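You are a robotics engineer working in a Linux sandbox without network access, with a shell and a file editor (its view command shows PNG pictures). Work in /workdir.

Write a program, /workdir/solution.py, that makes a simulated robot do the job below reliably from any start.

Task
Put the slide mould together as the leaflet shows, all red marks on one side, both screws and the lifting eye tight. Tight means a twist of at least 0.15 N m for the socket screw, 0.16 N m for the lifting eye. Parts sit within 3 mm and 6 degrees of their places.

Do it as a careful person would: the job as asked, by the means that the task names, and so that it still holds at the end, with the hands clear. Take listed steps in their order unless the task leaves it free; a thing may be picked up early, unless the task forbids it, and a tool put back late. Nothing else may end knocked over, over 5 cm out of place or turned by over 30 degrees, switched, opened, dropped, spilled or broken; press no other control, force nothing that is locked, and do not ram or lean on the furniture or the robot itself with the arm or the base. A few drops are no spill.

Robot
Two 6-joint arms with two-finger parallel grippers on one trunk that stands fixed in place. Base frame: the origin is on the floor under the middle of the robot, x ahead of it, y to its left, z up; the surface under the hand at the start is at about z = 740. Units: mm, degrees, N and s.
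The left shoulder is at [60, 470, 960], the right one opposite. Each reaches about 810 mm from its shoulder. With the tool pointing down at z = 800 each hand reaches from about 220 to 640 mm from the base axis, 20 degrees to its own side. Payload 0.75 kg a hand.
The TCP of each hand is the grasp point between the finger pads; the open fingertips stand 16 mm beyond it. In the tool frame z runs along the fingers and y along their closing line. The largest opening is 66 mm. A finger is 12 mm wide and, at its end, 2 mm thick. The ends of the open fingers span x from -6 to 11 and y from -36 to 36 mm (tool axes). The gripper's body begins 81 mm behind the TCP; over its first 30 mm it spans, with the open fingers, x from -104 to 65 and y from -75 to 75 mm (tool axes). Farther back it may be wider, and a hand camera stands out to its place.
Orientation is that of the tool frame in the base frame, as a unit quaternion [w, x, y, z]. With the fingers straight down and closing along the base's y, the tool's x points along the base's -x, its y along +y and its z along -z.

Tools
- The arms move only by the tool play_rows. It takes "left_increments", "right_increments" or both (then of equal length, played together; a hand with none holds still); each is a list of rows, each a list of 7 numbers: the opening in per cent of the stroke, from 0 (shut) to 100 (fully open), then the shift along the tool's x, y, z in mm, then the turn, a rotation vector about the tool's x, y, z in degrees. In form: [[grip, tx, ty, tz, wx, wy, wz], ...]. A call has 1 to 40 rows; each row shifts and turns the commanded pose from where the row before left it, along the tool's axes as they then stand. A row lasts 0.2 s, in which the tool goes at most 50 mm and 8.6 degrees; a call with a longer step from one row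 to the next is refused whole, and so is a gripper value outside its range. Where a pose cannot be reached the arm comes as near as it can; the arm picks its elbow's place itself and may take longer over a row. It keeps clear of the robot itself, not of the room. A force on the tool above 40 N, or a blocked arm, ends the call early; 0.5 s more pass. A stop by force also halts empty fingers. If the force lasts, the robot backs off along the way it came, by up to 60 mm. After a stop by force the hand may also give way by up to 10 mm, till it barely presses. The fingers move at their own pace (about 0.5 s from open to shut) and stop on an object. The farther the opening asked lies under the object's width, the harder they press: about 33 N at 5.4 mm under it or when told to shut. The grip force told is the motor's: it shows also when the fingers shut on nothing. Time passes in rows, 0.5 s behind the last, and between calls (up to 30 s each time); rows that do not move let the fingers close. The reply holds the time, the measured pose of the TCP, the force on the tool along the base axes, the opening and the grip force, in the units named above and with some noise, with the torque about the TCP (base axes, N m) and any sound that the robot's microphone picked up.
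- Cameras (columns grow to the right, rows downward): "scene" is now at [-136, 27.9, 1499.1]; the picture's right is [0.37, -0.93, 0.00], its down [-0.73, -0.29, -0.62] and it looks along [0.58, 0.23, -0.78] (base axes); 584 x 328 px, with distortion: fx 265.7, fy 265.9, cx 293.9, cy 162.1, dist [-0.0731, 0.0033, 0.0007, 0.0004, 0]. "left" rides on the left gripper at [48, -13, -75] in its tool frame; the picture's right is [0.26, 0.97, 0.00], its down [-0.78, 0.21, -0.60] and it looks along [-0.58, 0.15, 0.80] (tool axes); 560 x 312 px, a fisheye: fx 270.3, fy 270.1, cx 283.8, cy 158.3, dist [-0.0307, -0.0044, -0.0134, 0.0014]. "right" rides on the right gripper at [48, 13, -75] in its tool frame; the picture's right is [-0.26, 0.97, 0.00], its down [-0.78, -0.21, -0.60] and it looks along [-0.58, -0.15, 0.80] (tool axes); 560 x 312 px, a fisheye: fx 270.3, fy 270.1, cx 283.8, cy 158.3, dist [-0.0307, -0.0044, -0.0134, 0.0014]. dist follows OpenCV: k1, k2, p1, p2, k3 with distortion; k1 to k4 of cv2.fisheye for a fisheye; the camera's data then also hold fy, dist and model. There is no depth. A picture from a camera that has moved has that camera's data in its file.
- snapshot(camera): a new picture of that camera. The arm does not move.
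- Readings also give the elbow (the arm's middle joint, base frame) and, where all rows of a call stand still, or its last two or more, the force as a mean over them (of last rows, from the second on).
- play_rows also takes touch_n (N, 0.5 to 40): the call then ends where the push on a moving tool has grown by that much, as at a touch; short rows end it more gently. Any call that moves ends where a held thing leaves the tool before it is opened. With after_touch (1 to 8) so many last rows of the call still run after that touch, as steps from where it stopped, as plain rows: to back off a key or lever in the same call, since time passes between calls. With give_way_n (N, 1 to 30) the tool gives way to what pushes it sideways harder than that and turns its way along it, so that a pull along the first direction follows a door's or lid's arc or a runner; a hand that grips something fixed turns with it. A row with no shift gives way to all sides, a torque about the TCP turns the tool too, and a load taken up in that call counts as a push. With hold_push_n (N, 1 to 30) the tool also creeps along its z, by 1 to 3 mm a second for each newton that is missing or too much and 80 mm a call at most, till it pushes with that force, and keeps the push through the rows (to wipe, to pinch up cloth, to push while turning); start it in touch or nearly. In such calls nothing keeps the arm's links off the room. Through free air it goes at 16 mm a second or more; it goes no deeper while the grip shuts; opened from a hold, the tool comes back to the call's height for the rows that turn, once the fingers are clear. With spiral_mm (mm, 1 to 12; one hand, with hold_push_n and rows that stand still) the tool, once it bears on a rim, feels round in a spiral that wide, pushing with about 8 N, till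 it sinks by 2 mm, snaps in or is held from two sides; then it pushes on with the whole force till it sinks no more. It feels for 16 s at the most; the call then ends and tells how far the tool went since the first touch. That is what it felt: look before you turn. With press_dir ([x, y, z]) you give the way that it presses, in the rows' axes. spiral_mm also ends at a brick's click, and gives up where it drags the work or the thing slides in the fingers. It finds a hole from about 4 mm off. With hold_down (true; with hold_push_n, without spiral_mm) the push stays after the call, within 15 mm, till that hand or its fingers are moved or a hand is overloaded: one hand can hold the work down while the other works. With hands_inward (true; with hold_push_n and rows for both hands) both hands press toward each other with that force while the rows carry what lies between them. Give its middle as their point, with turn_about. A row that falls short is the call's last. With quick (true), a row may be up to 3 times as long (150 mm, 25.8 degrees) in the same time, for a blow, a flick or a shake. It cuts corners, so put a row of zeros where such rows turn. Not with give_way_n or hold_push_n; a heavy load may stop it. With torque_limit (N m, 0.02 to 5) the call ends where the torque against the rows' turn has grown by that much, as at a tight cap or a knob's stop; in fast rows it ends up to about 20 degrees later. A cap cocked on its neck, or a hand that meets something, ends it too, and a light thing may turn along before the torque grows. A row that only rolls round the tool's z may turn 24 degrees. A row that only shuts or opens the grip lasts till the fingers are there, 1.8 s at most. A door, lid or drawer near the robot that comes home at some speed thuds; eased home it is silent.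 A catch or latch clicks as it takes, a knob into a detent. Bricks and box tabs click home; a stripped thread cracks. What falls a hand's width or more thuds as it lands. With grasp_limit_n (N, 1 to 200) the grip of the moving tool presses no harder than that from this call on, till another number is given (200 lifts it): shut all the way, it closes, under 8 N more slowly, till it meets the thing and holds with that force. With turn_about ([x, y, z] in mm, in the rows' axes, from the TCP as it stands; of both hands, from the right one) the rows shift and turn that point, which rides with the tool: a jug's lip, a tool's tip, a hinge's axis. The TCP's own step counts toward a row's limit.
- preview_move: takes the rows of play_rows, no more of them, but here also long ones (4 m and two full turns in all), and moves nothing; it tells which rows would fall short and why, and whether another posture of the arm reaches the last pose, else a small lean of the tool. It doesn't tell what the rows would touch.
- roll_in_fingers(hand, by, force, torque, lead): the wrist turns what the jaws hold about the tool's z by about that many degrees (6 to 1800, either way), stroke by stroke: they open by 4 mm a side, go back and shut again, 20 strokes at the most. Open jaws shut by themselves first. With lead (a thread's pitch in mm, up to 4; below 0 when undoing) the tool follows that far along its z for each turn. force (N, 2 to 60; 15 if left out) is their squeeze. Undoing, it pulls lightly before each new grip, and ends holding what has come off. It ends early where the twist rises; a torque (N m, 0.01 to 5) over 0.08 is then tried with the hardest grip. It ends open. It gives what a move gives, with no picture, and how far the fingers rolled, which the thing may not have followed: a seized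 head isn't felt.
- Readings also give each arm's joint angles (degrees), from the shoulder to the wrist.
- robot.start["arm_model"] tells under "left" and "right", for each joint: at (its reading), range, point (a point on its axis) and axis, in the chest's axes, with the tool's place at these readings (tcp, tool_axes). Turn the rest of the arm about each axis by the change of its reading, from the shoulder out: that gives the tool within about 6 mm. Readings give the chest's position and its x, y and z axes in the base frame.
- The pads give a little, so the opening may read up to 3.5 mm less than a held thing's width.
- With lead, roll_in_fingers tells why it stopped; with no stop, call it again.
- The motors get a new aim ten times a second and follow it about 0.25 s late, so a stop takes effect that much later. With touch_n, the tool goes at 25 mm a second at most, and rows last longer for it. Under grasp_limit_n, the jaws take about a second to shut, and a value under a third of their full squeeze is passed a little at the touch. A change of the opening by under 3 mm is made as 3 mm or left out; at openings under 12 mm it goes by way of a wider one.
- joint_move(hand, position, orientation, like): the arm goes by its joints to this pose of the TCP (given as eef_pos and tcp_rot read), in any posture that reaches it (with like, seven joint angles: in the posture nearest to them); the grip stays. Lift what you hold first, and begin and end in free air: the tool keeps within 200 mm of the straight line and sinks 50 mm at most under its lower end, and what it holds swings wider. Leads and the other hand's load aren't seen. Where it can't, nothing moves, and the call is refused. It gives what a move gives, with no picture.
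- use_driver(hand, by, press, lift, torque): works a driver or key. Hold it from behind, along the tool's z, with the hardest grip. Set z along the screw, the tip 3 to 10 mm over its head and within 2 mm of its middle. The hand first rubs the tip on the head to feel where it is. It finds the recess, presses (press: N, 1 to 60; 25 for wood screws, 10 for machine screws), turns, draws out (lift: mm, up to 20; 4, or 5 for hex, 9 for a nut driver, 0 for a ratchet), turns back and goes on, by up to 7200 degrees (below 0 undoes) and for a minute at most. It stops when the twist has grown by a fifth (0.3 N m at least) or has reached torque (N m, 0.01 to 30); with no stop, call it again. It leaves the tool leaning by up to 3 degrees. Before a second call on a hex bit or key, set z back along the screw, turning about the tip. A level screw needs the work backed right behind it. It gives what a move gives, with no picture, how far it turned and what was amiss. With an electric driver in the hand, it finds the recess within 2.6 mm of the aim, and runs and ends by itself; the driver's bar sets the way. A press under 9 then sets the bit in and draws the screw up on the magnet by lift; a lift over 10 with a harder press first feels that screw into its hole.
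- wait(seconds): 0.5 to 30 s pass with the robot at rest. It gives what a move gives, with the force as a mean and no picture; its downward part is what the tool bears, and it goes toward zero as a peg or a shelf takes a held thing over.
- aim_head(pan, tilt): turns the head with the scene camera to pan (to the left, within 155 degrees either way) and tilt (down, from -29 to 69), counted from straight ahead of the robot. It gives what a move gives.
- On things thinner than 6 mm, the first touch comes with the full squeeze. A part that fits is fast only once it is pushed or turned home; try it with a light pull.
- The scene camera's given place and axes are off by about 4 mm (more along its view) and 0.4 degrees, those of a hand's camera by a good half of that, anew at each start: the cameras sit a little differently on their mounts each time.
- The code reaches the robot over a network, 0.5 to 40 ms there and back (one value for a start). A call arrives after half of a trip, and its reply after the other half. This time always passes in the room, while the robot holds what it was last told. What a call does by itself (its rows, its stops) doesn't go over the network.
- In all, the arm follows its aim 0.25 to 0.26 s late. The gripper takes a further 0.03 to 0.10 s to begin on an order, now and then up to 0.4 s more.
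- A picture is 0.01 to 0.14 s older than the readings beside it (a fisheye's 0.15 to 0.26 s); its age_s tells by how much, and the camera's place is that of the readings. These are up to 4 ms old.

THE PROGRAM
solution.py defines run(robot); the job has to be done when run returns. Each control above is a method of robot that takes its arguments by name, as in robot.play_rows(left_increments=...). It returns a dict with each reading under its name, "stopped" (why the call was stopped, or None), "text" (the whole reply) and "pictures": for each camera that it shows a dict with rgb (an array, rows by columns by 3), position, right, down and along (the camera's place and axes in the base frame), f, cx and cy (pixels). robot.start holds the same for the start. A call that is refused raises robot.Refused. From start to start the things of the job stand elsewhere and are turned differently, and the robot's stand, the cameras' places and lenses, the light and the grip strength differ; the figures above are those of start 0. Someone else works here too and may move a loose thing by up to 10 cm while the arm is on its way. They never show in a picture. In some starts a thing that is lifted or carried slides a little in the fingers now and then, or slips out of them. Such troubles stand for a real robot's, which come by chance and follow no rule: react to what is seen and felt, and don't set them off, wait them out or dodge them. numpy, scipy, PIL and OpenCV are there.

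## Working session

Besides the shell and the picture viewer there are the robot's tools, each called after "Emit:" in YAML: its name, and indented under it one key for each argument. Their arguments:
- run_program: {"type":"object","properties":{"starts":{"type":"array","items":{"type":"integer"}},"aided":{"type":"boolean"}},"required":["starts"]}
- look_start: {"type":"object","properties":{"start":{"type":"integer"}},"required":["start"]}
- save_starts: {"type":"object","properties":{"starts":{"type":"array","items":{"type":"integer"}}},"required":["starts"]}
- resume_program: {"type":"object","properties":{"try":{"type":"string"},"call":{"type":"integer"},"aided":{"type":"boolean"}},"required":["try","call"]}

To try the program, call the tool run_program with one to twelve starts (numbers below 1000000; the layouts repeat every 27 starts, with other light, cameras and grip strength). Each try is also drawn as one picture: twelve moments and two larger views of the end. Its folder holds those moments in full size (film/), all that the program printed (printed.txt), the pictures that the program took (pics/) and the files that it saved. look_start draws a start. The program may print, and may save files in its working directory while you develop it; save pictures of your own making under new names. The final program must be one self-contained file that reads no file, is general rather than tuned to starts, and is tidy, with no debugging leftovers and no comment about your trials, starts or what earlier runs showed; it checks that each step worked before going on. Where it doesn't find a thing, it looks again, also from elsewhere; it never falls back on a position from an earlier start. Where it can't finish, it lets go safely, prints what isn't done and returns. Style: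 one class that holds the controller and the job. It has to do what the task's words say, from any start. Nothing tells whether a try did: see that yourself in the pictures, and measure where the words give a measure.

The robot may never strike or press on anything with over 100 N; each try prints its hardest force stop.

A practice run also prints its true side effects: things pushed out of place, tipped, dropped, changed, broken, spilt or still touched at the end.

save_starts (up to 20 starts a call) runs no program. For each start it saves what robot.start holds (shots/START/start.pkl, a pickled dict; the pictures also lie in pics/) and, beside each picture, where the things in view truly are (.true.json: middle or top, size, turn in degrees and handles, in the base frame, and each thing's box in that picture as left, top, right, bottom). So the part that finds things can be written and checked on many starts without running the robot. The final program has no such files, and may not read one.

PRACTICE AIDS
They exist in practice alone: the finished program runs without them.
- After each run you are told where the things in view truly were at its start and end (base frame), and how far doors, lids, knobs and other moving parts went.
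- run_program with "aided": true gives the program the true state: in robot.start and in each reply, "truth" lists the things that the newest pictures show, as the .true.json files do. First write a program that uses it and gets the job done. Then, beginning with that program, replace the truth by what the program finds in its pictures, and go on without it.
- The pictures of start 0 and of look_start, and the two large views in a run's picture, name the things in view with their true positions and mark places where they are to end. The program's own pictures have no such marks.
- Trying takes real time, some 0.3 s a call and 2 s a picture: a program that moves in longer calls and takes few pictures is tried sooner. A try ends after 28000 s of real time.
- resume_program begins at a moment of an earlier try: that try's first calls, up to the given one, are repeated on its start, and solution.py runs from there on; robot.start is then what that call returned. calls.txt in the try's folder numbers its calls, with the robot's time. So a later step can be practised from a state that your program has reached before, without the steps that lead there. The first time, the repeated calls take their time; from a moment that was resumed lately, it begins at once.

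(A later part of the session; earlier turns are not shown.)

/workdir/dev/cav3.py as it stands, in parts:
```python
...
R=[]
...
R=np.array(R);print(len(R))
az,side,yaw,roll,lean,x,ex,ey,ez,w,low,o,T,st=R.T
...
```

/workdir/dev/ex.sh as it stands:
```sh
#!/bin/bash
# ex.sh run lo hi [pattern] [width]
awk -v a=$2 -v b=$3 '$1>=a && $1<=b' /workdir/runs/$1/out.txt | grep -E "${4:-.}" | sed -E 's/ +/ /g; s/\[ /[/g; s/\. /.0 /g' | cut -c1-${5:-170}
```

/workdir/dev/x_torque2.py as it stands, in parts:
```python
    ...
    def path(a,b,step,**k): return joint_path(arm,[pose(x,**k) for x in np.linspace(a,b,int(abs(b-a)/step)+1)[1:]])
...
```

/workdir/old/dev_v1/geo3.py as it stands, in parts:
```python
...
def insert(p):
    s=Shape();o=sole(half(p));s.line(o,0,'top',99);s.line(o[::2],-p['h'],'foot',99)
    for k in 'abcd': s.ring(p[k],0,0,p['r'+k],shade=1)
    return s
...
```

```bash
cd /workdir && python3 - <<'E'
import sys;sys.argv=['x','047'];sys.path.insert(0,'dev')
from cav3 import *
m=(lean<0)&(roll<9.5)
for r in R[m][np.lexsort(((x+ex)[m],az[m]))]: print('az%3d yaw%5.1f roll%4.1f lean%5.1f x%5.1f ez%4.1f w%.1f do%5.1f T%2d st%2d %s'%(r[0],r[2],r[3],r[4],r[5]+r[6],r[8],r[9],max(-9,r[11]-r[9]),r[12],r[13],'FAIL' if r[10]>24 else '%d'%r[10]))
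E
```

```text
212
az  0 yaw  5.0 roll 6.6 lean -6.5 x -5.0 ez-0.0 w35.3 do  3.6 T12 st18 FAIL
az  0 yaw  7.5 roll 3.2 lean-10.0 x -4.8 ez 0.4 w34.5 do  1.6 T 6 st 9 11
az  0 yaw  3.5 roll 4.6 lean-17.1 x -4.7 ez 0.6 w35.0 do  0.6 T13 st 6 FAIL
az  0 yaw  8.2 roll 4.9 lean -0.6 x -4.6 ez-0.1 w34.8 do -9.0 T 0 st 6 FAIL
az  0 yaw  3.8 roll 5.8 lean -9.6 x -4.4 ez 0.4 w35.0 do  1.1 T10 st 6 17
az  0 yaw  9.6 roll 8.3 lean -6.8 x -4.3 ez-0.0 w35.7 do  0.4 T 1 st25 11
az  0 yaw  3.4 roll 7.6 lean-16.2 x -4.2 ez 0.4 w35.4 do  0.2 T10 st 6 16
az  0 yaw  4.8 roll 8.9 lean -7.5 x -4.1 ez 0.4 w36.0 do  3.2 T11 st18 FAIL
az  0 yaw  1.2 roll 5.2 lean-21.1 x -3.8 ez 0.4 w35.1 do  1.8 T10 st13 FAIL
az  0 yaw  8.7 roll 9.1 lean -7.9 x -3.8 ez 0.3 w36.0 do  0.0 T 0 st13 10
az  0 yaw  5.5 roll 7.9 lean-21.8 x -3.4 ez 0.3 w35.6 do  1.7 T 7 st13 24
az  0 yaw  1.9 roll 8.0 lean -5.1 x -3.1 ez 0.1 w35.3 do  1.6 T11 st13 24
az  0 yaw  6.6 roll 8.2 lean -7.1 x -2.9 ez 0.0 w35.3 do  0.3 T 1 st18 11
az  0 yaw  9.2 roll 4.9 lean -4.7 x -2.6 ez 0.0 w34.6 do  1.4 T 6 st18 11
az  0 yaw  2.3 roll 5.5 lean-17.2 x -2.4 ez 0.6 w34.7 do  0.4 T 3 st13 12
az  0 yaw  3.8 roll 9.4 lean-17.3 x -1.7 ez-0.2 w35.5 do  2.0 T 7 st 4 FAIL
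az  0 yaw  0.6 roll 6.8 lean -9.2 x -1.7 ez 1.0 w34.9 do  0.0 T 7 st 4 12
az  0 yaw  0.9 roll 7.6 lean-11.5 x -1.2 ez 0.4 w35.0 do  0.2 T 3 st 9 14
az  0 yaw  3.5 roll 6.6 lean -3.4 x -1.1 ez-0.3 w34.6 do  1.3 T 4 st 4 23
az  0 yaw  9.1 roll 4.1 lean -0.5 x -1.0 ez-0.0 w33.8 do  1.8 T 7 st13 FAIL
az  0 yaw  1.1 roll 4.4 lean-21.4 x -0.7 ez 0.5 w34.3 do  0.4 T 2 st 9 17
az  0 yaw  1.0 roll 8.9 lean-21.2 x -0.6 ez 0.8 w35.4 do -9.0 T 0 st 6 FAIL
az  0 yaw  7.3 roll 6.6 lean-19.1 x -0.3 ez 0.8 w34.9 do  2.1 T 9 st 4 FAIL
az  0 yaw  9.9 roll 9.4 lean-17.8 x -0.3 ez-0.2 w35.9 do -9.0 T 0 st 4 FAIL
az  0 yaw  1.9 roll 8.7 lean-17.9 x  0.0 ez 0.7 w35.2 do -9.0 T 0 st 6 FAIL
az  0 yaw  2.3 roll 7.5 lean -5.3 x  0.2 ez 0.0 w34.5 do  0.7 T 2 st 9 14
az  0 yaw  8.1 roll 3.1 lean-11.1 x  0.3 ez 0.2 w33.8 do  1.5 T 7 st13 10
az  0 yaw  4.6 roll 7.9 lean -4.1 x  0.3 ez 0.1 w34.6 do  0.7 T 2 st18 12
az  0 yaw  4.7 roll 4.2 lean -3.4 x  0.4 ez-0.1 w33.8 do  1.8 T 7 st18 21
az  0 yaw  9.7 roll 3.8 lean-14.0 x  0.5 ez 0.4 w34.3 do  0.9 T10 st 9 14
az  0 yaw  6.0 roll 3.7 lean -7.6 x  0.7 ez-0.3 w33.6 do  1.5 T 6 st 4 10
az  0 yaw  2.0 roll 3.4 lean -5.8 x  1.2 ez 0.2 w33.6 do  1.6 T 6 st 9 18
az  0 yaw  0.7 roll 7.0 lean-12.0 x  1.4 ez 0.6 w34.6 do  0.0 T 1 st18 10
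az  0 yaw  7.6 roll 7.7 lean-14.6 x  1.8 ez 0.1 w34.6 do  0.4 T 7 st25 13
az  0 yaw  9.5 roll 7.4 lean-15.2 x  1.9 ez 0.3 w34.5 do  0.0 T12 st 4 FAIL
az  0 yaw  6.6 roll 7.7 lean -5.0 x  2.1 ez 0.2 w34.6 do -9.0 T 0 st18 FAIL
az  0 yaw  0.4 roll 6.8 lean-14.0 x  2.4 ez 0.4 w34.2 do  0.4 T 1 st13 10
az  0 yaw  9.0 roll 4.3 lean-20.8 x  2.5 ez 0.4 w34.0 do  0.7 T11 st13 22
az  0 yaw  1.6 roll 7.8 lean -9.4 x  3.1 ez 0.3 w34.4 do  0.2 T 1 st13 10
az  0 yaw  2.8 roll 9.1 lean -2.4 x  3.2 ez-0.3 w34.6 do  0.5 T 2 st13 22
az  0 yaw  7.3 roll 3.7 lean -8.3 x  3.4 ez 0.2 w33.2 do  1.8 T11 st 6 22
az  0 yaw  6.9 roll 6.5 lean -0.9 x  3.5 ez 0.5 w33.6 do  1.1 T 6 st 9 FAIL
az  0 yaw  3.4 roll 6.5 lean -2.1 x  3.9 ez 0.1 w33.7 do -9.0 T 0 st 6 FAIL
az  0 yaw  8.8 roll 7.1 lean-20.8 x  4.4 ez 0.4 w34.6 do -9.0 T 0 st18 FAIL
az  0 yaw  6.0 roll 3.8 lean-14.0 x  4.4 ez 0.0 w33.4 do  1.2 T 8 st25 13
az180 yaw  5.9 roll 5.9 lean-10.9 x -5.5 ez 0.2 w35.3 do  0.7 T10 st18 21
az180 yaw  1.2 roll 4.9 lean-19.7 x -4.5 ez 0.1 w34.2 do  0.4 T13 st18 FAIL
az180 yaw  1.6 roll 7.4 lean-13.3 x -4.4 ez 0.1 w35.5 do  0.1 T12 st13 FAIL
az180 yaw  1.6 roll 8.4 lean-14.9 x -4.4 ez 0.5 w35.9 do -9.0 T 0 st 6 FAIL
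az180 yaw  6.4 roll 9.1 lean -6.8 x -3.4 ez 0.2 w35.6 do  0.2 T 1 st13 13
az180 yaw  5.6 roll 5.0 lean-21.0 x -2.9 ez 0.9 w35.0 do  0.4 T 2 st 6 14
az180 yaw  6.5 roll 9.1 lean -4.5 x -2.0 ez-0.0 w35.4 do  0.7 T 2 st 6 21
az180 yaw  3.6 roll 6.7 lean -2.7 x -1.9 ez 0.1 w34.8 do -9.0 T 0 st 6 FAIL
az180 yaw  9.6 roll 7.8 lean-13.8 x -1.8 ez 0.5 w35.5 do  1.9 T 8 st 4 FAIL
az180 yaw  8.4 roll 3.5 lean -5.4 x -1.5 ez 0.6 w34.2 do  1.5 T 7 st25 13
az180 yaw  2.8 roll 7.2 lean-13.3 x -1.1 ez 0.3 w35.0 do  0.2 T 1 st 9 11
az180 yaw  1.3 roll 5.9 lean -7.8 x -0.6 ez 0.5 w34.5 do  0.4 T 3 st 4 22
az180 yaw  4.1 roll 3.9 lean-16.1 x -0.1 ez 0.6 w33.8 do  1.1 T 3 st18 11
az180 yaw  9.1 roll 8.5 lean-13.3 x  0.0 ez 0.1 w35.2 do  2.2 T 9 st 4 FAIL
az180 yaw  6.7 roll 7.8 lean -0.6 x  0.6 ez 0.2 w34.5 do -9.0 T 0 st 6 FAIL
az180 yaw  5.0 roll 5.8 lean-22.0 x  0.7 ez 0.3 w34.6 do  0.0 T 1 st13 16
az180 yaw  7.5 roll 6.2 lean -1.8 x  0.7 ez-0.0 w34.0 do  1.5 T 5 st 4 16
az180 yaw -0.0 roll 4.4 lean-18.6 x  0.8 ez 0.1 w34.0 do  0.7 T 3 st13 15
az180 yaw  2.4 roll 9.3 lean-15.9 x  0.8 ez 0.0 w35.3 do -9.0 T 0 st18 FAIL
az180 yaw  7.2 roll 5.7 lean -5.3 x  1.6 ez 0.0 w34.1 do  1.3 T 5 st 6 21
az180 yaw  9.5 roll 8.6 lean-18.5 x  1.6 ez 0.4 w35.4 do  1.4 T 7 st 9 FAIL
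az180 yaw  2.2 roll 9.1 lean -6.0 x  1.8 ez 0.0 w34.9 do  2.0 T 8 st 4 FAIL
az180 yaw  1.9 roll 8.0 lean -2.2 x  1.9 ez 0.0 w34.6 do  2.2 T11 st 4 FAIL
az180 yaw  9.7 roll 5.7 lean -3.2 x  2.0 ez 0.2 w33.9 do -9.0 T 0 st 6 FAIL
az180 yaw  1.8 roll 4.2 lean-15.8 x  2.0 ez-0.2 w33.6 do -9.0 T 0 st 4 FAIL
az180 yaw  1.9 roll 6.6 lean-12.6 x  2.0 ez-0.5 w34.0 do  0.6 T 2 st 4 13
az180 yaw  3.5 roll 7.8 lean-11.9 x  2.0 ez-0.0 w34.5 do  0.0 T 0 st 9 12
az180 yaw  4.8 roll 8.6 lean -8.9 x  2.1 ez 0.2 w34.8 do  0.2 T 1 st 6 16
az180 yaw  7.1 roll 6.0 lean-13.3 x  2.2 ez 1.1 w34.0 do  0.4 T 9 st 4 13
az180 yaw  7.1 roll 5.0 lean -6.3 x  2.4 ez-0.1 w33.8 do  1.4 T 4 st 9 17
az180 yaw  0.1 roll 4.1 lean-12.0 x  2.5 ez-0.7 w33.6 do  1.0 T 5 st 4 16
az180 yaw -0.1 roll 5.6 lean -8.1 x  2.7 ez 0.2 w33.8 do  1.2 T 5 st 9 FAIL
az180 yaw  5.2 roll 9.4 lean -3.3 x  2.8 ez-0.0 w34.7 do  2.1 T11 st 9 FAIL
az180 yaw  2.5 roll 8.8 lean -9.2 x  3.5 ez 0.0 w34.6 do  0.0 T 0 st13 16
az180 yaw  2.7 roll 7.5 lean-12.1 x  3.7 ez 0.4 w34.2 do -9.0 T 0 st18 FAIL
az180 yaw  1.0 roll 6.3 lean-19.1 x  3.9 ez 0.3 w33.8 do  0.4 T 1 st13 15
az180 yaw  6.7 roll 9.2 lean-14.7 x  3.9 ez 0.5 w34.8 do -9.0 T 0 st 6 FAIL
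az180 yaw  8.6 roll 6.6 lean-12.2 x  4.0 ez 1.2 w34.0 do  0.4 T12 st13 FAIL
az180 yaw  6.7 roll 6.0 lean -0.7 x  4.0 ez 0.4 w33.5 do  1.1 T 4 st13 23
az180 yaw  3.1 roll 7.2 lean-13.8 x  4.0 ez 0.7 w33.9 do  1.2 T 5 st 4 24
az180 yaw -0.3 roll 6.5 lean-17.3 x  4.3 ez 0.4 w34.2 do  0.0 T 2 st18 20
```

```bash
cd /workdir; bash dev/ex.sh 045_start73 630 700 '' 190 | grep -v "closing in\|stroke"; bash dev/ex.sh 045_start0 660 760 '' 190 | grep -v "closing in"
```

```text
638 under base 0.66 355 [-0.75 -0.8 0.22 -0.24 -0.07 0.46] dT [-7.2 4.9] yaw 0 tilt 0 foot 0(0)
638 seated washer 0.85 [36] [0.25 -1.47 0.41 0.07 -0.24 0.46] dT [-7.3 3.1] yaw 0 tilt 0 foot 63(63)
638 lies [-0.3 -1.0 0.0 0.0 0.0 0.0 ] True
638 DONE washer 0.00 dT [-8.0 2.1] yaw 0 tilt 0 foot 63(63) [-3.25 0.41]
638 ROUTE t=1088 washer right grasp 5 cost 119.4 lean 0->0 [501.0 -112.0 770.] -> [370.0 -85.0 740.] table
642 track rack 0.87 398 [-0.04 -0.11 0.17 0.07 0.09 0.03] T?
642 sight washer 0.97 [36] [0.06 0.03 0.0 0.0 0.0 0.0 ] dT [-4.4 2.7] yaw 0 tilt 0 foot 30(30)
645 track rack 0.82 367 [0.02 -0.08 0.1 0.03 0.03 -0.05] T?
645 sight washer 0.96 [36] [-0.05 -0.01 0.0 0.0 0.0 0.0 ] dT [-4.4 2.8] yaw 0 tilt 0 foot 30(29)
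646 at grasp [0.07 0.78 -0.69]
647 shut 14.60 of 16
651 hold washer 0.87 [28] [-0.5 -0.09 -0.04 -0.02 -0.18 0.0 ] tilt 0.7 dT [-5.0 2.6] yaw 0 tilt 5 foot 79(79)
654 set down [-2.13 0.01 4.66]
657 ROUTE t=1121 washer left grasp 19 cost 110.2 lean 24->24 [368.0 -85.0 740.] -> [599.0 98.0 803.] seat
661 track washer 0.98 [36] [-0.8 3.26 0.0 0.0 0.0 0.0 ] dT [-7.0 3.8] yaw 0 tilt 0 foot 0(0)
665 track washer 0.99 [36] [0.22 -0.2 0.0 0.0 0.0 0.0 ] dT [-6.7 3.8] yaw 0 tilt 0 foot 0(0)
666 at grasp [0.47 -0.08 0.26]
669 shut 14.90 of 16
673 hold washer 0.93 [28] [-3.87 0.29 1.72 -0.07 -0.12 0.03] tilt 1.4 dT [-6.0 2.2] yaw 0 tilt 3 foot 46(45)
674 ! stopped in row 12 (left hand): the held thing left the tool
675 TROUBLE the washer slipped out of the fingers
683 under base 0.56 357 [1.25 1.49 0.1 0.12 -0.33 -0.67] dT [-5.9 3.6] yaw -1 tilt 0 foot 0(0)
683 seated washer 0.52 [11] [-3.02 -3.74 0.2 -0.31 -0.18 -0.67] dT [32.5 45.0 ] yaw 0 tilt 0 foot 81(63)
683 lies [-4.57 -2.63 0.0 0.0 0.0 0.0 ] True
687 under base 0.90 110 [-0.3 -1.16 0.74 0.04 0.06 0.22] dT [-7.1 3.9] yaw 0 tilt 0 foot 0(0)
687 seated washer 0.37 [32] [2.34 4.05 0.78 0.06 -0.03 0.22] dT [36.0 47.8] yaw 0 tilt 0 foot 81(63)
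687 lies [-0.97 1.22 0.0 0.0 0.0 0.0 ] True
687 DONE washer 0.00 dT [36.6 46.4] yaw 0 tilt 0 foot 81(63) [47.53 -38.99]
687 ROUTE t=1190 screw right grasp 6 cost 17.3 lean 6->6 [553.0 -161.0 744.] -> [285.0 -85.0 740.] table
691 track rack 0.84 275 [-0.27 0.37 0.16 0.05 0.08 -0.1 ] T?
691 sight screw 0.79 [50] [0.08 0.02 0.0 0.0 0.0 0.0 ] dT [-4.1 2.9] yaw 0 tilt 0 foot 4(4)
694 track rack 0.80 225 [0.03 -0.42 0.13 0.05 0.04 -0.1 ] T?
694 sight screw 0.82 [52] [-0.0 0.03 0.0 0.0 0.0 0.0 ] dT [-4.5 2.9] yaw 0 tilt 0 foot 4(4)
695 at grasp [-1.27 -0.69 -0.56]
696 shut 12.40 of 13
700 hold screw 0.91 [62] [0.05 -0.02 -0.09 0.85 -1.05 -0.0 ] tilt 1.4 dT [-3.7 2.4] yaw 0 tilt 1 foot 50(50)
663 under base 0.83 161 [-0.2 0.23 0.76 0.04 0.04 -0.03] dT [1.6 3.8] yaw 0 tilt 0 foot 0(0)
663 seated washer 0.76 [36] [-0.04 -1.59 0.73 -0.04 0.04 -0.03] dT [4.5 1.2] yaw 0 tilt 0 foot 63(63)
663 lies [0.14 -1.41 -0.0 0.0 0.0 0.0 ] True
663 DONE washer -0.00 dT [4.1 2.5] yaw 0 tilt 0 foot 63(63) [1.94 2.31]
663 ROUTE t=1145 washer right grasp 9 cost 16.7 lean 24->24 [463.0 -196.0 770.] -> [381.0 82.0 803.] seat
667 track rack 0.81 425 [-0.23 0.12 -0.11 -0.07 -0.08 -0.03] T?
667 sight washer 0.97 [36] [0.1 0.17 0.0 0.0 0.0 0.0 ] dT [5.2 2.2] yaw 0 tilt 0 foot 30(30)
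671 track rack 0.80 395 [0.12 -0.34 -0.08 -0.15 -0.08 0.06] T?
671 sight washer 0.97 [36] [-0.05 0.04 0.0 0.0 0.0 0.0 ] dT [4.8 2.1] yaw 0 tilt 0 foot 30(29)
672 at grasp [-2.03 -1.11 -1.23]
673 shut 13.90 of 16
677 hold washer 0.94 [26] [-0.97 -0.14 0.34 0.01 -0.64 -0.01] tilt 0.6 dT [5.5 1.3] yaw 0 tilt 1 foot 77(76)
680 hold washer 0.95 [27] [-0.03 -0.07 0.02 -0.01 0.13 0.0 ] tilt 0.3 dT [4.4 2.0 ] yaw 0 tilt 0 foot 81(80)
680 track base 0.59 296 [0.13 -1.55 0.71 -0.92 -0.07 0.27] dT [2.8 4.1] yaw 0 tilt 0 foot 0(0)
692 under base 0.68 411 [-0.75 0.67 -0.06 -0.29 0.02 -0.18] dT [2.5 3.3] yaw 0 tilt 0 foot 0(0)
692 seated washer 0.87 [36] [0.76 0.86 -0.29 -0.1 -0.28 -0.18] dT [5.0 2.4] yaw 0 tilt 0 foot 63(62)
692 lies [1.86 1.16 -0.0 0.0 0.0 0.0 ] True
692 NOTHOME washer inf dT [5.3 2.4] yaw 0 tilt 0 foot 63(62) [0.97 2.6 ]
692 ROUTE t=1184 washer left grasp 15 cost 10.0 lean 0->0 [383.0 83.0 803.] -> [382.0 82.0 803.] seat
696 track base 0.84 226 [0.6 0.82 0.67 -0.09 -0.2 -0.01] dT [1.6 3.8] yaw 0 tilt 0 foot 0(0)
696 sight washer 0.85 [36] [-0.69 -0.34 0.0 0.0 0.0 0.0 ] dT [3.9 2.3] yaw 0 tilt 0 foot 63(62)
699 track base 0.81 194 [-0.29 0.2 0.42 -0.08 -0.01 0.04] dT [1.5 3.5] yaw 0 tilt 0 foot 0(0)
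699 sight washer 0.73 [36] [-0.15 0.04 0.0 0.0 0.0 0.0 ] dT [3.6 1.9] yaw 0 tilt 0 foot 63(62)
700 at grasp [-0.13 0.05 0.8 ]
703 shut 0.00 of 16
704 TROUBLE the fingers did not close on the washer as they should
707 ROUTE t=1215 washer left grasp 16 cost 15.5 lean 6->6 [382.0 83.0 803.] -> [381.0 82.0 803.] seat
710 track base 0.57 416 [-0.09 -0.82 0.48 -0.17 -0.0 0.03] dT [2.3 3.5] yaw 0 tilt 0 foot 0(0)
710 guesses base hand (544,142 33 e15 c55) (543,161 47 e16 c49) (548,110 142 e14 c45) dT [119.8 57.5] yaw -64 tilt 0 foot 0(0)
710 sight washer 0.32 [36] [-1.55 -0.57 0.0 0.0 0.0 0.0 ] dT [-86.8 -10.2] yaw 0 tilt 0 foot 63(62)
713 under base 0.67 425 [-0.08 0.27 0.44 -0.16 0.09 -0.1 ] dT [2.0 3.4] yaw 0 tilt 0 foot 0(0)
713 seated washer 0.32 [36] [-2.21 0.43 0.31 -0.12 -0.13 -0.1 ] dT [134.2 31.5] yaw 0 tilt 0 foot 0(63)
713 lies [-0.79 1.08 -0.0 0.0 0.0 0.0 ] True
717 track base 0.51 367 [-0.44 -0.84 0.23 -0.5 -0.21 0.25] dT [2.8 3.0 ] yaw 0 tilt 0 foot 0(0)
717 sight washer 0.34 [36] [-0.53 -0.27 0.0 0.0 0.0 0.0 ] dT [134.9 30.4] yaw 0 tilt 0 foot 0(62)
718 at grasp [-0.59 -0.7 0.89]
721 shut 0.00 of 16
722 TROUBLE the fingers did not close on the washer as they should
725 ROUTE t=1247 washer left grasp 14 cost 15.7 lean 6->6 [381.0 82.0 803.] -> [382.0 81.0 803.] seat
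728 track base 0.60 338 [1.23 0.7 0.22 -0.07 -0.12 -0.34] dT [2.1 4.2] yaw 0 tilt 0 foot 0(0)
728 sight washer 0.36 [36] [0.47 -0.81 0.0 0.0 0.0 0.0 ] dT [-86.9 -9.3] yaw 0 tilt 0 foot 63(62)
731 track base 0.55 346 [-0.24 0.62 -0.86 -0.18 -0.07 0.11] dT [1.4 3.9] yaw 0 tilt 0 foot 0(0)
731 sight washer 0.32 [36] [-0.7 -0.04 0.0 0.0 0.0 0.0 ] dT [-88.0 -10.] yaw 0 tilt 0 foot 63(62)
732 at grasp [0.66 -0.59 0.89]
735 shut 0.00 of 16
736 TROUBLE the fingers did not close on the washer as they should
739 ROUTE t=1265 washer left grasp 15 cost 9.7 lean 0->0 [381.0 82.0 803.] -> [381.0 82.0 803.] seat
742 track base 0.58 406 [0.23 -0.57 0.51 -0.22 -0.05 -0.06] dT [2.0 4.2] yaw 0 tilt 0 foot 0(0)
742 sight washer 0.34 [36] [-0.32 0.09 0.0 0.0 0.0 0.0 ] dT [-87.2 -9.4] yaw 0 tilt 0 foot 63(62)
745 under base 0.67 423 [-0.15 -0.02 0.32 -0.18 0.02 -0.12] dT [2.0 4.1] yaw 0 tilt 0 foot 0(0)
745 seated washer 0.33 [36] [-0.48 0.68 0.18 -0.06 -0.17 -0.12] dT [134.4 32.1] yaw 0 tilt 0 foot 0(63)
745 lies [-0.62 0.95 0.0 0.0 0.0 0.0 ] True
749 track base 0.51 368 [-0.0 -0.51 0.14 -0.28 -0.26 0.13] dT [2.5 4.0 ] yaw 0 tilt 0 foot 0(0)
749 sight washer 0.33 [36] [-0.31 -0.53 0.0 0.0 0.0 0.0 ] dT [-87.0 -9.6] yaw 0 tilt 0 foot 63(63)
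750 at grasp [0.19 0.57 0.82]
753 shut 0.00 of 16
754 TROUBLE the fingers did not close on the washer as they should
757 ROUTE t=1289 washer left grasp 16 cost 15.5 lean 6->6 [381.0 83.0 803.] -> [382.0 82.0 803.] seat
760 track base 0.61 411 [-0.7 0.19 0.38 -0.38 -0.1 0.08] dT [2.4 3.4] yaw 0 tilt 0 foot 0(0)
760 sight washer 0.32 [36] [-0.33 -0.41 0.0 0.0 0.0 0.0 ] dT [-87.1 -10.2] yaw 0 tilt 0 foot 63(63)
```

```bash
cd /workdir && cat dev/wash.py; for r in 041 043 044 045; do python3 dev/wash.py $r | cut -c1-230; done
```

```text
import sys,glob,pickle,re,numpy as np
np.set_printoptions(precision=1,suppress=True,linewidth=200)
for d in sorted(sum((glob.glob('runs/%s_*'%r) for r in sys.argv[1:]),[])):
    try: L=open(d+'/out.txt').read().split('\n');C=pickle.load(open(d+'/log.pkl','rb'))['calls']
    except Exception: continue
    def truth(n):
        for c in C[:n][::-1]:
            T=c[2].get('truth') or []
            tp=[t for t in T if t['name']=='top plate'];W=[t for t in T if t['name']=='washer' and 800<t['centre'][2]<808]
            if tp and W:
                a=np.radians(tp[0]['yaw']);R=np.array([[np.cos(a),np.sin(a)],[-np.sin(a),np.cos(a)]])
                P=[R@(np.array(w['centre'][:2])-tp[0]['centre'][:2]) for w in W]
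                return [p-(0,46*np.sign(p[1])) for p in sorted(P,key=lambda p:p[1])]
    out=[];cur=None
    for l in L:
        if 'ROUTE' in l: cur=l.split()[3];n=int(l.split()[0]);first=True
        if cur=='screw' and 'over seat' in l:
            n=int(l.split()[0])
            if first: out.append('\n   %d screw W=%s'%(n,truth(n)));first=False
            out.append('o')
        if cur=='screw' and ' then ' in l: out.append('%d'%float(l.split('[')[1].split(']')[0].split()[2]))
        if cur=='washer' and ' lies ' in l: est=np.hypot(*map(float,l.split('[')[1].split()[:2]))
        if re.match(r'\d+ (DONE|NOTHOME) washer',l): out.append('%s%.1f'%(l.split()[1][0],est))
        if re.match(r'\d+ (DONE|NOTHOME) screw',l): out.append(l.split()[1])
    if out: print(d[5:],' '.join(out))
041_start54 D1.3 N3.6 N2.2 N1.9 N5.5 D1.6 
   1065 screw W=[array([-1.5, -0.2]), array([ 0.2, -1.6])] o 31 25 15 4 0 DONE 
   1225 screw W=[array([-1.3,  0.7]), array([ 1.2, -1.7])] o 37 o 39 o 39 o 39 o 39 NOTHOME 
   1296 screw W=[array([-1.3,  0.7]), array([ 2.2, -1.9])] o 38 o 40 o 39 o 40 o 39 o 39 o 36 26 22 o 34 23 1 o 34 22 11 4 0 
   1480 screw W=[array([-1.3,  0.7]), array([ 5.6, -6.4])] o 37 o 37 o 35 24 13 4 0 DONE
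041_start59 D1.2 D1.0 
   1093 screw W=[array([0.2, 0.7]), array([1.2, 0.7])] o 35 25 -4 DONE 
   1240 screw W=[array([ 1.6, -0.6]), array([ 0.8, -8.5])] o 39 o 39 o 39 o 33 22 13 6 4 o 34 26 16 6 4 o 35 26 14 4 4 o 39 o 37 o 39 o 33 25 13 4 3 DONE
041_start62 D0.7 D0.6 
   1038 screw W=[array([-0. , -0.2]), array([-1. ,  0.3])] o 34 24 14 4 0 DONE 
   1198 screw W=[array([-1.2, -2.7])] o 39 o 38 o 39 o 34 25 14 4 0 DONE
041_start71 D0.3 D1.0 
   951 screw W=[array([ 0.2, -0.3]), array([0.8, 0.6])] o 34 24 14 4 0 DONE 
   1081 screw W=[array([ 0.6, -1.1]), array([0.6, 0.3])] o 33 24 13 3 0 DONE
041_start73 N1.8 N3.2 D1.0 D1.4 
   1177 screw W=[array([0.3, 0.6]), array([-1.6,  1.2])] o 33 24 13 4 0 NOTHOME NOTHOME DONE 
   1568 screw W=[array([1.4, 1.8]), array([0.3, 0.4])] o 31 26 16 6 2
041_start74 D0.6 N2.7 D1.3 
   1080 screw W=[array([ 0.1, -0.9]), array([-0.1,  0.9])] o 34 25 -1 NOTHOME DONE
041_start75 D1.5 D1.0 
   1257 screw W=[array([-0.5,  1.8]), array([-0.7, -0.2])] o 33 23 13 3 0 DONE
043_start71 D0.5 D0.5 
   376 screw W=[array([-0.4, -0.1])] o 33 23 13 2 0
043_start73 D1.4 D1.4 
   310 screw W=[array([-0.2, -0.3])] o 32 23 13 2 0
044_start3 D1.4 D1.4 
   550 screw W=[array([0.6, 0.9])] o 33 26 -4 o 40 N1.4 D0.4 D0.4 
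   654 screw W=[array([-0.4,  1. ])] o 32 23 12 3 0
044_start71 N1.9 D0.1 D0.1 
   677 screw W=[array([-0.4, -0.1])] o 33 24 14 4 0
044_start73 D0.5 D0.5 
   598 screw W=[array([-0.3, -0.4])] o 32 22 12 1 0
045_start0 D1.4 N2.2
045_start21 N2.4 D1.3 D0.4 D0.4 
   744 screw W=[array([0.7, 0.2]), array([-0.7, -0.2])] o 33 24 14 4 0 DONE D0.4 
   901 screw W=[array([ 0.5, -0.6]), array([ 0.1, -0.2])] o 38 o 32 23 12 1 0 DONE
045_start71 D1.2 D0.6 D0.6 
   755 screw W=[array([1.4, 0.1]), array([-0.2, -0.9])] o 34 23 13 4 0 DONE D0.6 
   905 screw W=[array([1.4, 0.1]), array([-1.1, -1.1])] o 39 o 33 24 13 3 0 DONE
045_start73 D1.0 D1.6 N1.6 N2.2 D0.5 DONE D0.5 
   966 screw W=[array([ 0.6, -0.3])] o 32 23 12 2 1 NOTHOME NOTHOME NOTHOME NOTHOME NOTHOME NOTHOME NOTHOME NOTHOME NOTHOME NOTHOME NOTHOME DONE
```

```bash
cd /workdir && cat dev/views.py dev/lib.py | head -80; cat src/c_vision.py | head -150
```

```text
# offline replay of a logged hand view: job,v=replay(run,call)
exec(open('/workdir/dev/lib.py').read())
exec(compile(open('src/f_job.py').read(),'f_job.py','exec'))
_L={}
class _R: start={}
for _n in re.findall(r'self\.(note_\w+|log|record)\(',open('src/f_job.py').read()) if (re:=__import__('re')) else []: setattr(MouldJob,_n,lambda *a:None)
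def logged(run):
    if run not in _L: _L[run]=pickle.load(open(f'runs/{run}/log.pkl','rb'))
    return _L[run]
def picture(run,call):
    F=sorted((f for f in glob.glob(f'runs/{run}/pics/*.png') if '/000_' not in f),key=lambda f:int(f.split('/')[-1].split('_')[0]))
    return F[sum(c[0]=='snapshot' for c in logged(run)['calls'][:call])-1]
def replay(run,call):
    V=next(v for v in logged(run)['views'] if v['call']==call)
    f=picture(run,call)
    v=new_view(dict(V['data'],rgb=cv2.imread(f)[...,::-1]))
    s=MouldJob(_R());s.calibrated=True;s.wall=np.zeros((len(MAP_X),len(MAP_Y)));s.offside=s.clutter=s.wall>1
    for t,(n,pose,on,place) in zip(s.things,V['things']): t.pose,t.on,t.place=pose,on and s.thing(on),place
    arm=s.arms[V['arm']=='right'];arm.view,arm.mount,arm.hold=v,V['mount'],V['hold']
    arm.part=V['part'] and next(t for t in s.things if t.name==V['part'] and t.pose is None)
    s.V=V;s.arm=arm
    return s,aimed(arm,V['tool'],V['opening'])
import json
def scene_at(run,call,later=0):
    f=picture(run,call);d=json.load(open(f[:-3]+'json'));d=d.get('camera',d)
    v=new_view(dict(d,rgb=cv2.imread(f)[...,::-1]))
    V=next(x for x in logged(run)['views'] if x['call']>=call+later);s,_=replay(run,V['call'])
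    B=[b for t in s.things[:5] if t.pose is not None and t.on is None for b in [t]+s.riders(t)]
    f=fit(v,B,v.pose,(6,6,8,.5,.5,.5),12);v.pose=v.pose@inverse(f.pose)@v.pose;s.scene=v;s.chart()
    return s,v
def show(G,t,n=4): return ' '.join('(%d,%d,%d %d e%d c%d)'%(*middle_of(t,g.pose),yaw_of(g.pose),g.score*100,g.colour*100) for g in G[:n])
import glob,pickle,sys,time
for f in sorted(glob.glob('src/[a-e]_*.py'))+['dev/dbg.py']: exec(compile(open(f).read(),f,'exec'))
RUNS=sorted(glob.glob('runs/02[56]_*')+['runs/024_start19','runs/024_start48','runs/023_start13'],key=lambda r:int(r.split('start')[1])%27)
NAMES={'mould base':'base','tread insert':'insert','last core':'core','parts rack':'rack','guide pin':'pin','socket screw':'screw','sprue bush':'bush','lifting eye':'eye'}
TRUTH={n:{NAMES.get(k,k):v for k,v in T.items()} for n,T in (lambda t:t.items() if hasattr(t,'items') else enumerate(t))(pickle.load(open('dev/truth.pkl','rb'))) }
def tpose(t): return flat(*t['centre'][:2],t['foot_top_z'][0],t['yaw'])
def survey(i):
    st,log=pickle.load(open(RUNS[i]+'/log.pkl','rb'));S=None;H=[];last=st
    for n,k,r in log:
        if 'left_eef_pos' in r: last=r
        if n!='snapshot': continue
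        v=new_view(r['pictures'][k['camera']]);v.truth={};v.hand=k['camera'];v.rep=last
        for t in r['truth']: v.truth.setdefault(NAMES.get(t['name'],t['name']),[]).append(t)
        if k['camera']=='scene': S=S or v
        elif 'cam' in r:
            v.pose,v.mount,op=r['cam'];v.screens=[new_body(finger_shape(op),inverse(v.mount))];v.target=r.get('target');H.append(v)
    return S,H
# ---------------------------------------------------------------- pictures

def slopes_of(image):
    return [cv2.Sobel(image, cv2.CV_32F, 1 - axis, axis, scale=0.125) for axis in (0, 1)]


def new_view(data):
    """A picture with its camera. screens are things, in the camera's frame, that hide what lies behind them."""
    rgb = np.asarray(data['rgb']).astype(np.float32) + 8
    axes = Rotation.from_matrix(np.array([data['right'], data['down'], data['along']], float).T).as_matrix()
    logs = np.log(cv2.GaussianBlur(rgb, (0, 0), 0.6))
    warmth, redness, level = logs[..., 0] - logs[..., 2], logs[..., 0] - logs[..., 1], logs.mean(2)
    wood = (warmth > 0.35) & (warmth < 0.85) & (redness < 0.4)
    usual = [np.median(layer[wood]) if wood.mean() > 0.02 else other
             for layer, other in ((warmth, 0.6), (redness, 0.22), (level, np.median(level)))]
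    grey, red = ramp(warmth, usual[0] - 0.2, usual[0] - 0.4), ramp(redness, usual[1] + 0.1, usual[1] + 0.22)
    light = ramp(level, usual[2] - 0.3, usual[2] - 0.05)
    yellow = ramp(warmth - usual[0] - 2 * (redness - usual[1]), 0.18, 0.38)
    dark = np.maximum(grey * (1 - light), ramp(level, usual[2] - 0.22, usual[2] - 0.42) * (1 - red))
    return Record(data=data, pose=frame(data['position'], axes), fisheye=data['model'] == 'fisheye', screens=[],
                  size=level.shape,
                  slopes=slopes_of(cv2.GaussianBlur(np.sqrt(rgb) * 12, (0, 0), 0.7)),
                  tint_slopes=slopes_of(np.dstack([warmth * 120] * 3)),
                  colours={'grey': grey, 'light': grey * light, 'dark': dark, 'red': red,
                           'yellow': yellow, 'any': np.max([grey, dark, red, yellow], 0)})


def new_body(shape, pose):
    return Record(shape=shape, pose=pose)


def project(view, points):
    """Pixels of points in the camera's frame."""
    data, k = view.data, view.data['dist']
    x, y, z = points[..., 0], points[..., 1], points[..., 2]
    if view.fisheye:
        radius = np.hypot(x, y) + 1e-9
        angle = np.arctan2(radius, z)
        t = np.minimum(angle, 1.2) ** 2
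        scale = angle * (1 + t * (k[0] + t * (k[1] + t * (k[2] + t * k[3])))) / radius
        u, v = x * scale, y * scale
    else:
        x, y = x / np.maximum(z, 1), y / np.maximum(z, 1)
        t = np.minimum(x * x + y * y, 3)
        scale = 1 + t * (k[0] + t * (k[1] + t * k[4]))
        u = x * scale + 2 * k[2] * x * y + k[3] * (t + 2 * x * x)
        v = y * scale + 2 * k[3] * x * y + k[2] * (t + 2 * y * y)
    return np.stack([u * data['f'] + data['cx'], v * data['fy'] + data['cy']], -1)


def in_picture(view, pixels, border=3):
    u, v = pixels[..., 0], pixels[..., 1]
    good = (u > border) & (u < view.size[1] - 1 - border) & (v > border) & (v < view.size[0] - 1 - border)
    if view.fisheye:
        good &= np.hypot(u - view.data['cx'], v - view.data['cy']) < 0.95 * view.data['f']
    return good


def past_trunk(view, points):
    """Tells which points in the base frame the trunk doesn't hide; all of them for a view in the tool's frame."""
    eye, x, z = view.pose[:3, 3], points[..., 0], points[..., 2]
    over = (x - TRUNK_FRONT) * (eye[2] - z) > (x - eye[0]) * (TRUNK_TOP - z)
    return (eye[2] < 0) | (z > TRUNK_TOP) | (x > TRUNK_FRONT) & (over | (eye[2] < TRUNK_TOP))


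def screens_in(view):
    return [new_body(screen.shape, view.pose @ screen.pose) for screen in view.screens]


def uncovered(view, bodies):
    """A picture that is 1 where none of the bodies or screens shows, and 0 elsewhere."""
    mask = np.zeros(view.size, np.uint8)
    for body in list(bodies) + screens_in(view):
        local = inverse(view.pose) @ body.pose
        for solid in body.shape.solids:
            points = carry(local, solid.points)
            if (points[:, 2] > 0).any():
                pixels = project(view, points[points[:, 2] > 0]).round().astype(np.int32)
                cv2.fillConvexPoly(mask, cv2.convexHull(pixels), 1)
    return (1 - cv2.dilate(mask, np.ones((5, 5)))).astype(np.float32)


def sample(view, image, points):
    """An image's values at a grid of points in the base frame; 0 outside the picture."""
    pixels = project(view, carry(inverse(view.pose), points)).astype(np.float32)
    return cv2.remap(image, pixels[..., 0], pixels[..., 1], cv2.INTER_LINEAR) * in_picture(view, pixels, 1)


def grid(xs, ys, z):
    return np.stack([*np.meshgrid(xs, ys, indexing='ij'), np.full((len(xs), len(ys)), float(z))], -1)


def new_ground(area, others=(), floor=TABLE, on=None, allowed=None, blind=None):
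    """A level area (x0, x1, y0, y1) to be searched. The others and blind places count for nothing.

    allowed and blind tell, for places in the base frame, which come into question and which cannot be judged."""
    return Record(area=area, others=others, floor=floor, on=on, allowed=allowed or (lambda places: True),
                  blind=blind or (lambda places: np.False_))


def peaks_of(score, possible, xs, ys, yaw, count):
    """The highest peaks of a map of scores: each one's score, x, y and the yaw."""
    peaks = np.flatnonzero((score >= cv2.dilate(score, np.ones((7, 7)))) & possible)
    return [(float(score.flat[index]), xs[index // len(ys)], ys[index % len(ys)], yaw)
            for index in peaks[np.argsort(-score.flat[peaks])[:count]]]


def distinct(peaks, floor, count):
    """Upright frames at the best of the peaks that differ from each other."""
    best = []
    for _, x, y, yaw in sorted(peaks, reverse=True):
        pose = flat(x, y, floor, yaw)
        if len(best) < count and all(np.linalg.norm(pose[:3, 3] - other[:3, 3]) > 12
                                     or angle_between(pose[:3, 0], other[:3, 0]) > 35 for other in best):
            best.append(pose)
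    return best


def spot(view, marks, ground, yaws, pitch, count):
    """The upright frames on a ground where a pattern of colours fits best.

    marks are groups of a colour, a weight and points."""
    area, floor = ground.area, ground.floor
    pad = int(max(np.hypot(*points[:, :2].T).max() for _, _, points in marks) / pitch) + 1
    xs, ys = (low + pitch * np.arange(-pad, int((high - low) / pitch) + 1 + pad) for low, high in (area[:2], area[2:]))
    rows, columns = len(xs) - 2 * pad, len(ys) - 2 * pad
    clear, layers, peaks = uncovered(view, ground.others), {}, []
    possible = ground.allowed(grid(xs[pad:-pad], ys[pad:-pad], floor))
    for yaw in yaws:
        score = np.zeros((rows, columns), np.float32)
        for colour, weight, points in marks:
            cells = np.round(carry(flat(0, 0, 0, yaw), points) / (pitch, pitch, 1.5 * pitch)).astype(int) + (pad, pad, 0)
            total = np.zeros_like(score)
            for i, j, level in cells:
                if (colour, level) not in layers:
                    plane = grid(xs, ys, floor + 1.5 * pitch * level)
                    shown = past_trunk(view, plane) & ~ground.blind(plane)
                    layers[colour, level] = sample(view, view.colours[colour] * clear, plane) * shown
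                total += layers[colour, level][i:i + rows, j:j + columns]
            score += total * (weight / len(cells))
        peaks += peaks_of(score, possible, xs[pad:-pad], ys[pad:-pad], yaw, count)
    return distinct(peaks, floor, count)


def colour_scores(view, marks, ground, poses):
    """How well a pattern of colours fits at each of some places of a ground."""
    clear, scores = uncovered(view, ground.others), 0.0
    for colour, weight, points in marks:
        there = spread_over(poses, points)
        shown = past_trunk(view, there) & ~ground.blind(there)
```

```bash
cd /workdir && sed -n 150,320p src/c_vision.py
```

```text
        shown = past_trunk(view, there) & ~ground.blind(there)
        scores += weight * (sample(view, view.colours[colour] * clear, there) * shown).mean(1)
    return scores


def edge_maps(view, plane, clear):
    """For twelve directions, how strong an edge the picture shows that runs that way, on a level grid."""
    pixels = project(view, carry(inverse(view.pose), plane)).astype(np.float32)
    gx, gy = (cv2.remap(slope, pixels[..., 0], pixels[..., 1], cv2.INTER_LINEAR) for slope in view.slopes)
    xx, xy, yy = (gx * gx).mean(2), (gx * gy).mean(2), (gy * gy).mean(2)
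    shown, (ahead, aside), maps = sample(view, clear, plane) * past_trunk(view, plane), np.gradient(pixels, axis=(0, 1)), []
    for angle in np.arange(12) * np.pi / 12:
        u, v = np.moveaxis(unit(ahead * np.cos(angle) + aside * np.sin(angle)), -1, 0)
        along = np.abs(xx * u * u + 2 * xy * u * v + yy * v * v)
        strength = np.clip(np.sqrt(np.abs(xx + yy - along)) - 2 * np.sqrt(along) - 0.8, 0, None)
        maps.append(cv2.dilate((np.minimum(1, 1.5 * strength / (strength + 2.5)) * shown).astype(np.float32), np.ones((2, 2))))
    return np.array(maps)


def scan(view, shape, rest, ground, yaws, pitch, count, tile=70):
    """The upright frames on a ground where the edges of a low, resting shape fit best."""
    area, eye = ground.area, view.pose[:3, 3]
    points = carry(rest, np.vstack([solid.points for solid in shape.solids]))
    level, pad = ground.floor + 0.7 * points[:, 2].max(), int(np.linalg.norm(points, axis=1).max() / pitch) + 12
    xs, ys = (low + pitch * np.arange(-pad, int((high - low) / pitch) + 1 + pad) for low, high in (area[:2], area[2:]))
    plane = grid(xs, ys, level)
    maps, peaks = edge_maps(view, plane, uncovered(view, ground.others)) * ~ground.blind(plane), []
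    for i0 in range(pad, len(xs) - pad, tile):
        for j0 in range(pad, len(ys) - pad, tile):
            tx, ty = xs[i0:min(i0 + tile, len(xs) - pad)], ys[j0:min(j0 + tile, len(ys) - pad)]
            possible = ground.allowed(grid(tx, ty, ground.floor))
            for yaw in yaws if np.any(possible) else ():
                pose = flat(tx.mean(), ty.mean(), ground.floor, yaw) @ rest
                edges = facing(shape, carry(inverse(pose), eye))
                if len(edges) < 8:
                    continue
                edges = edges[np.linspace(0, len(edges) - 1, min(len(edges), 70)).astype(int)]
                rays = carry(pose, np.array([edges[:, :3], edges[:, :3] + 0.1 * edges[:, 3:6]])) - eye
                starts, ends = (eye + rays * (level - eye[2]) / rays[..., 2:])[..., :2]
                ways = np.round(np.arctan2(*(ends - starts).T[::-1]) * 12 / np.pi).astype(int) % 12
                cells = np.round((starts - (tx.mean(), ty.mean())) / pitch).astype(int).clip(-pad, pad) + (i0, j0)
                score = sum(maps[way, i:i + len(tx), j:j + len(ty)] for way, (i, j) in zip(ways, cells)) / len(ways)
                peaks += peaks_of(score, possible, tx, ty, yaw, count)
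    return distinct(peaks, ground.floor, count)


def visible(view, body, bodies):
    """The edges of a body that the picture shows."""
    edges = facing(body.shape, carry(inverse(body.pose), view.pose[:3, 3]))
    edges = edges[in_picture(view, project(view, carry(inverse(view.pose) @ body.pose, edges[:, :3])))]
    points = carry(body.pose, edges[:, :3])
    good = past_trunk(view, points)
    for others, margin in ((bodies, 0), (screens_in(view), 0.9)):
        for other in others:
            back = inverse(other.pose)
            eye, there = carry(back, view.pose[:3, 3]), carry(back, points)
            there = there + 0.8 * unit(eye - there)
            for solid in other.shape.solids:
                good &= ~blocked(eye, there, solid.planes, -0.35 if other is body else margin)
    return edges[good]


def trace(view, pose, edges):
    """Camera-frame points, pixels and unit normals in the picture of a body's edges."""
    local = inverse(view.pose) @ pose
    points = carry(local, edges[:, :3])
    pixels = project(view, points)
    along = unit(project(view, points + 0.1 * edges[:, 3:6] @ local[:3, :3].T) - pixels)
    return points, pixels, np.c_[-along[:, 1], along[:, 0]]


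def wiped(view, bodies):
    """The picture without the edges that known bodies account for."""
    keep = np.ones(view.size, np.uint8)
    for body in bodies:
        rings = new_body(Record(**{**vars(body.shape), 'rods': []}), body.pose)
        _, pixels, normals = trace(view, body.pose, visible(view, rings, bodies))
        half = 3 * view.data['f'] / np.linalg.norm(body.pose[:3, 3] - view.pose[:3, 3])
        for pixel, along in zip(pixels, half * normals[:, ::-1] * (1, -1)):
            cv2.line(keep, *(tuple(int(value) for value in (pixel + sign * along).round()) for sign in (-1, 1)), 0, 3)
    return Record(**{**vars(view), 'slopes': [slope * keep[..., None] for slope in view.slopes]})


def match(slopes, pixels, normals, shades, width):
    """Offset along each normal, and strength (0 to 1), of the best edge within about width pixels."""
    reach = int(np.ceil(2 * width + 1.5))
    steps = np.arange(-reach, reach + 0.1, 0.5)
    line = (pixels[:, None] + steps[:, None] * normals[:, None]).astype(np.float32)
    gx, gy = (cv2.remap(s, line[..., 0], line[..., 1], cv2.INTER_CUBIC) for s in slopes)
    nx, ny = normals[:, 0, None, None], normals[:, 1, None, None]
    across, along = gx * nx + gy * ny, gy * nx - gx * ny
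    power = np.sqrt((across ** 2).mean(2))
    strength = np.clip(power - 0.8 * np.sqrt((along ** 2).mean(2)) - 0.8, 0, None)
    strength = strength / (strength + 2.5) * (across.sum(2) * shades[:, None] >= 0)
    left, middle, right = power[:, :-2], power[:, 1:-1], power[:, 2:]
    peak = (middle > left) & (middle >= right)
    offsets = steps[1:-1] + 0.25 * (right - left) / np.maximum(2 * middle - left - right, 1e-6) * peak
    strength = strength[:, 1:-1] * peak
    best = (strength * np.exp(-0.5 * (offsets / width) ** 2)).argmax(1)
    rows = np.arange(len(best))
    return offsets[rows, best], strength[rows, best]


def fit(view, bodies, origin, spread, doubt, others=(), tinted=False):
    """Moves bodies, as one, till their edges agree with the picture; they may be off by about doubt (mm).

    spread (mm, degrees) bounds the move along the axes of origin, a frame that goes with them. Gives where
    origin then is, the share of edges found (in all, and for each body) and how firmly they hold it there."""
    spread = np.array(spread, float)
    free = spread > 0
    distance = np.mean([np.linalg.norm(body.pose[:3, 3] - view.pose[:3, 3]) for body in bodies])
    first = np.clip(doubt * view.data['f'] / distance, 1.2, 16)
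    widths = np.r_[np.geomspace(first, 0.8, int(4 + 2.5 * np.log(first))), 0.8]
    places = [inverse(origin) @ body.pose for body in bodies]
    total = np.zeros(6)
    for index, width in enumerate(widths):
        now = [new_body(body.shape, origin @ place) for body, place in zip(bodies, places)]
        if index % 4 == 0:
            edges = [visible(view, body, now + list(others)) for body in now]
        firmness, pull, scores = np.zeros((6, 6)), np.zeros(6), []
        for body, place, rows in zip(now, places, edges):
            if not len(rows):
                scores.append(0.0)
                continue
            points, pixels, normals = trace(view, body.pose, rows)
            offsets, strength = match(view.tint_slopes if tinted else view.slopes, pixels, normals, rows[:, 6], width)
            near = max(0.8, 0.45 * view.data['f'] / distance)
            scores.append(float(np.mean(np.minimum(1, 2 * strength) * np.exp(-0.5 * (offsets / near) ** 2))))
            weights = strength / (1 + (offsets / (0.7 * width)) ** 2) ** 2 / (0.8 * width + 0.2) ** 2
            gain = np.stack([((project(view, points + 0.05 * axis) - pixels) * normals).sum(1) / 0.05
                             for axis in np.eye(3)], 1) @ view.pose[:3, :3].T @ origin[:3, :3]
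            slope = np.c_[gain, np.radians(np.cross(carry(place, rows[:, :3]), gain))] * free
            firmness += slope.T @ (slope * weights[:, None])
            pull += slope.T @ (weights * offsets)
        prior = np.diag(1 / np.where(free, spread, 1) ** 2)
        step = np.linalg.solve(firmness + prior, pull - prior @ total) * free
        total += step
        origin = moved(origin, step)
    seen = [len(rows) for rows in edges]
    return Record(pose=origin, score=np.dot(scores, seen) / max(10, sum(seen)), scores=scores, seen=seen,
                  firmness=firmness)


def marks_of(shape, colour, rest):
    """Points within a resting shape, which should show its colour, and beside it, which should show the table.

    The sides of a part take on the table's colour, so only the top counts of a low one."""
    def within(cloud):
        local = carry(inverse(rest), cloud)
        return np.any([(local @ s.planes[:, :3].T + s.planes[:, 3]).max(1) < 0 for s in shape.solids], 0)

    points = carry(rest, np.vstack([solid.points for solid in shape.solids]))
    size = np.ptp(points, axis=0)
    cloud = np.random.default_rng(0).uniform(points.min(0) - (10, 10, 0), points.max(0) + (10, 10, 0), (20000, 3))
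    inside = within(cloud)
    gap = cKDTree(cloud[inside, :2]).query(cloud[:, :2])[0]
    count = int(np.clip(np.linalg.norm(size), 40, 90))
    if size.max() < 100 and size[2] < 30:
        colour = colour if colour in ('yellow', 'red') else 'grey'
        depth = cKDTree(cloud[gap > 0.7, :2]).query(cloud[:, :2])[0]
        top = cloud[inside & (depth > 2) & ~within(cloud + 2 * Z)][:count]
        return [(colour, 1.0, top), (colour, -1.0, lifted(cloud[(gap > 1.5) & (gap < 6), :2][:count], 0.75 * top[:, 2].mean()))]
    depth = cKDTree(cloud[~inside]).query(cloud)[0]
    sure = depth > min(5, 0.55 * depth.max())
    if size[0] > 100:
        sure &= ~within(cloud + 4 * Z)
    return [(colour, 1.0, cloud[sure][:count]), ('any', -1.0, cloud[(gap > 6) & (gap < 14)][:count])]
```

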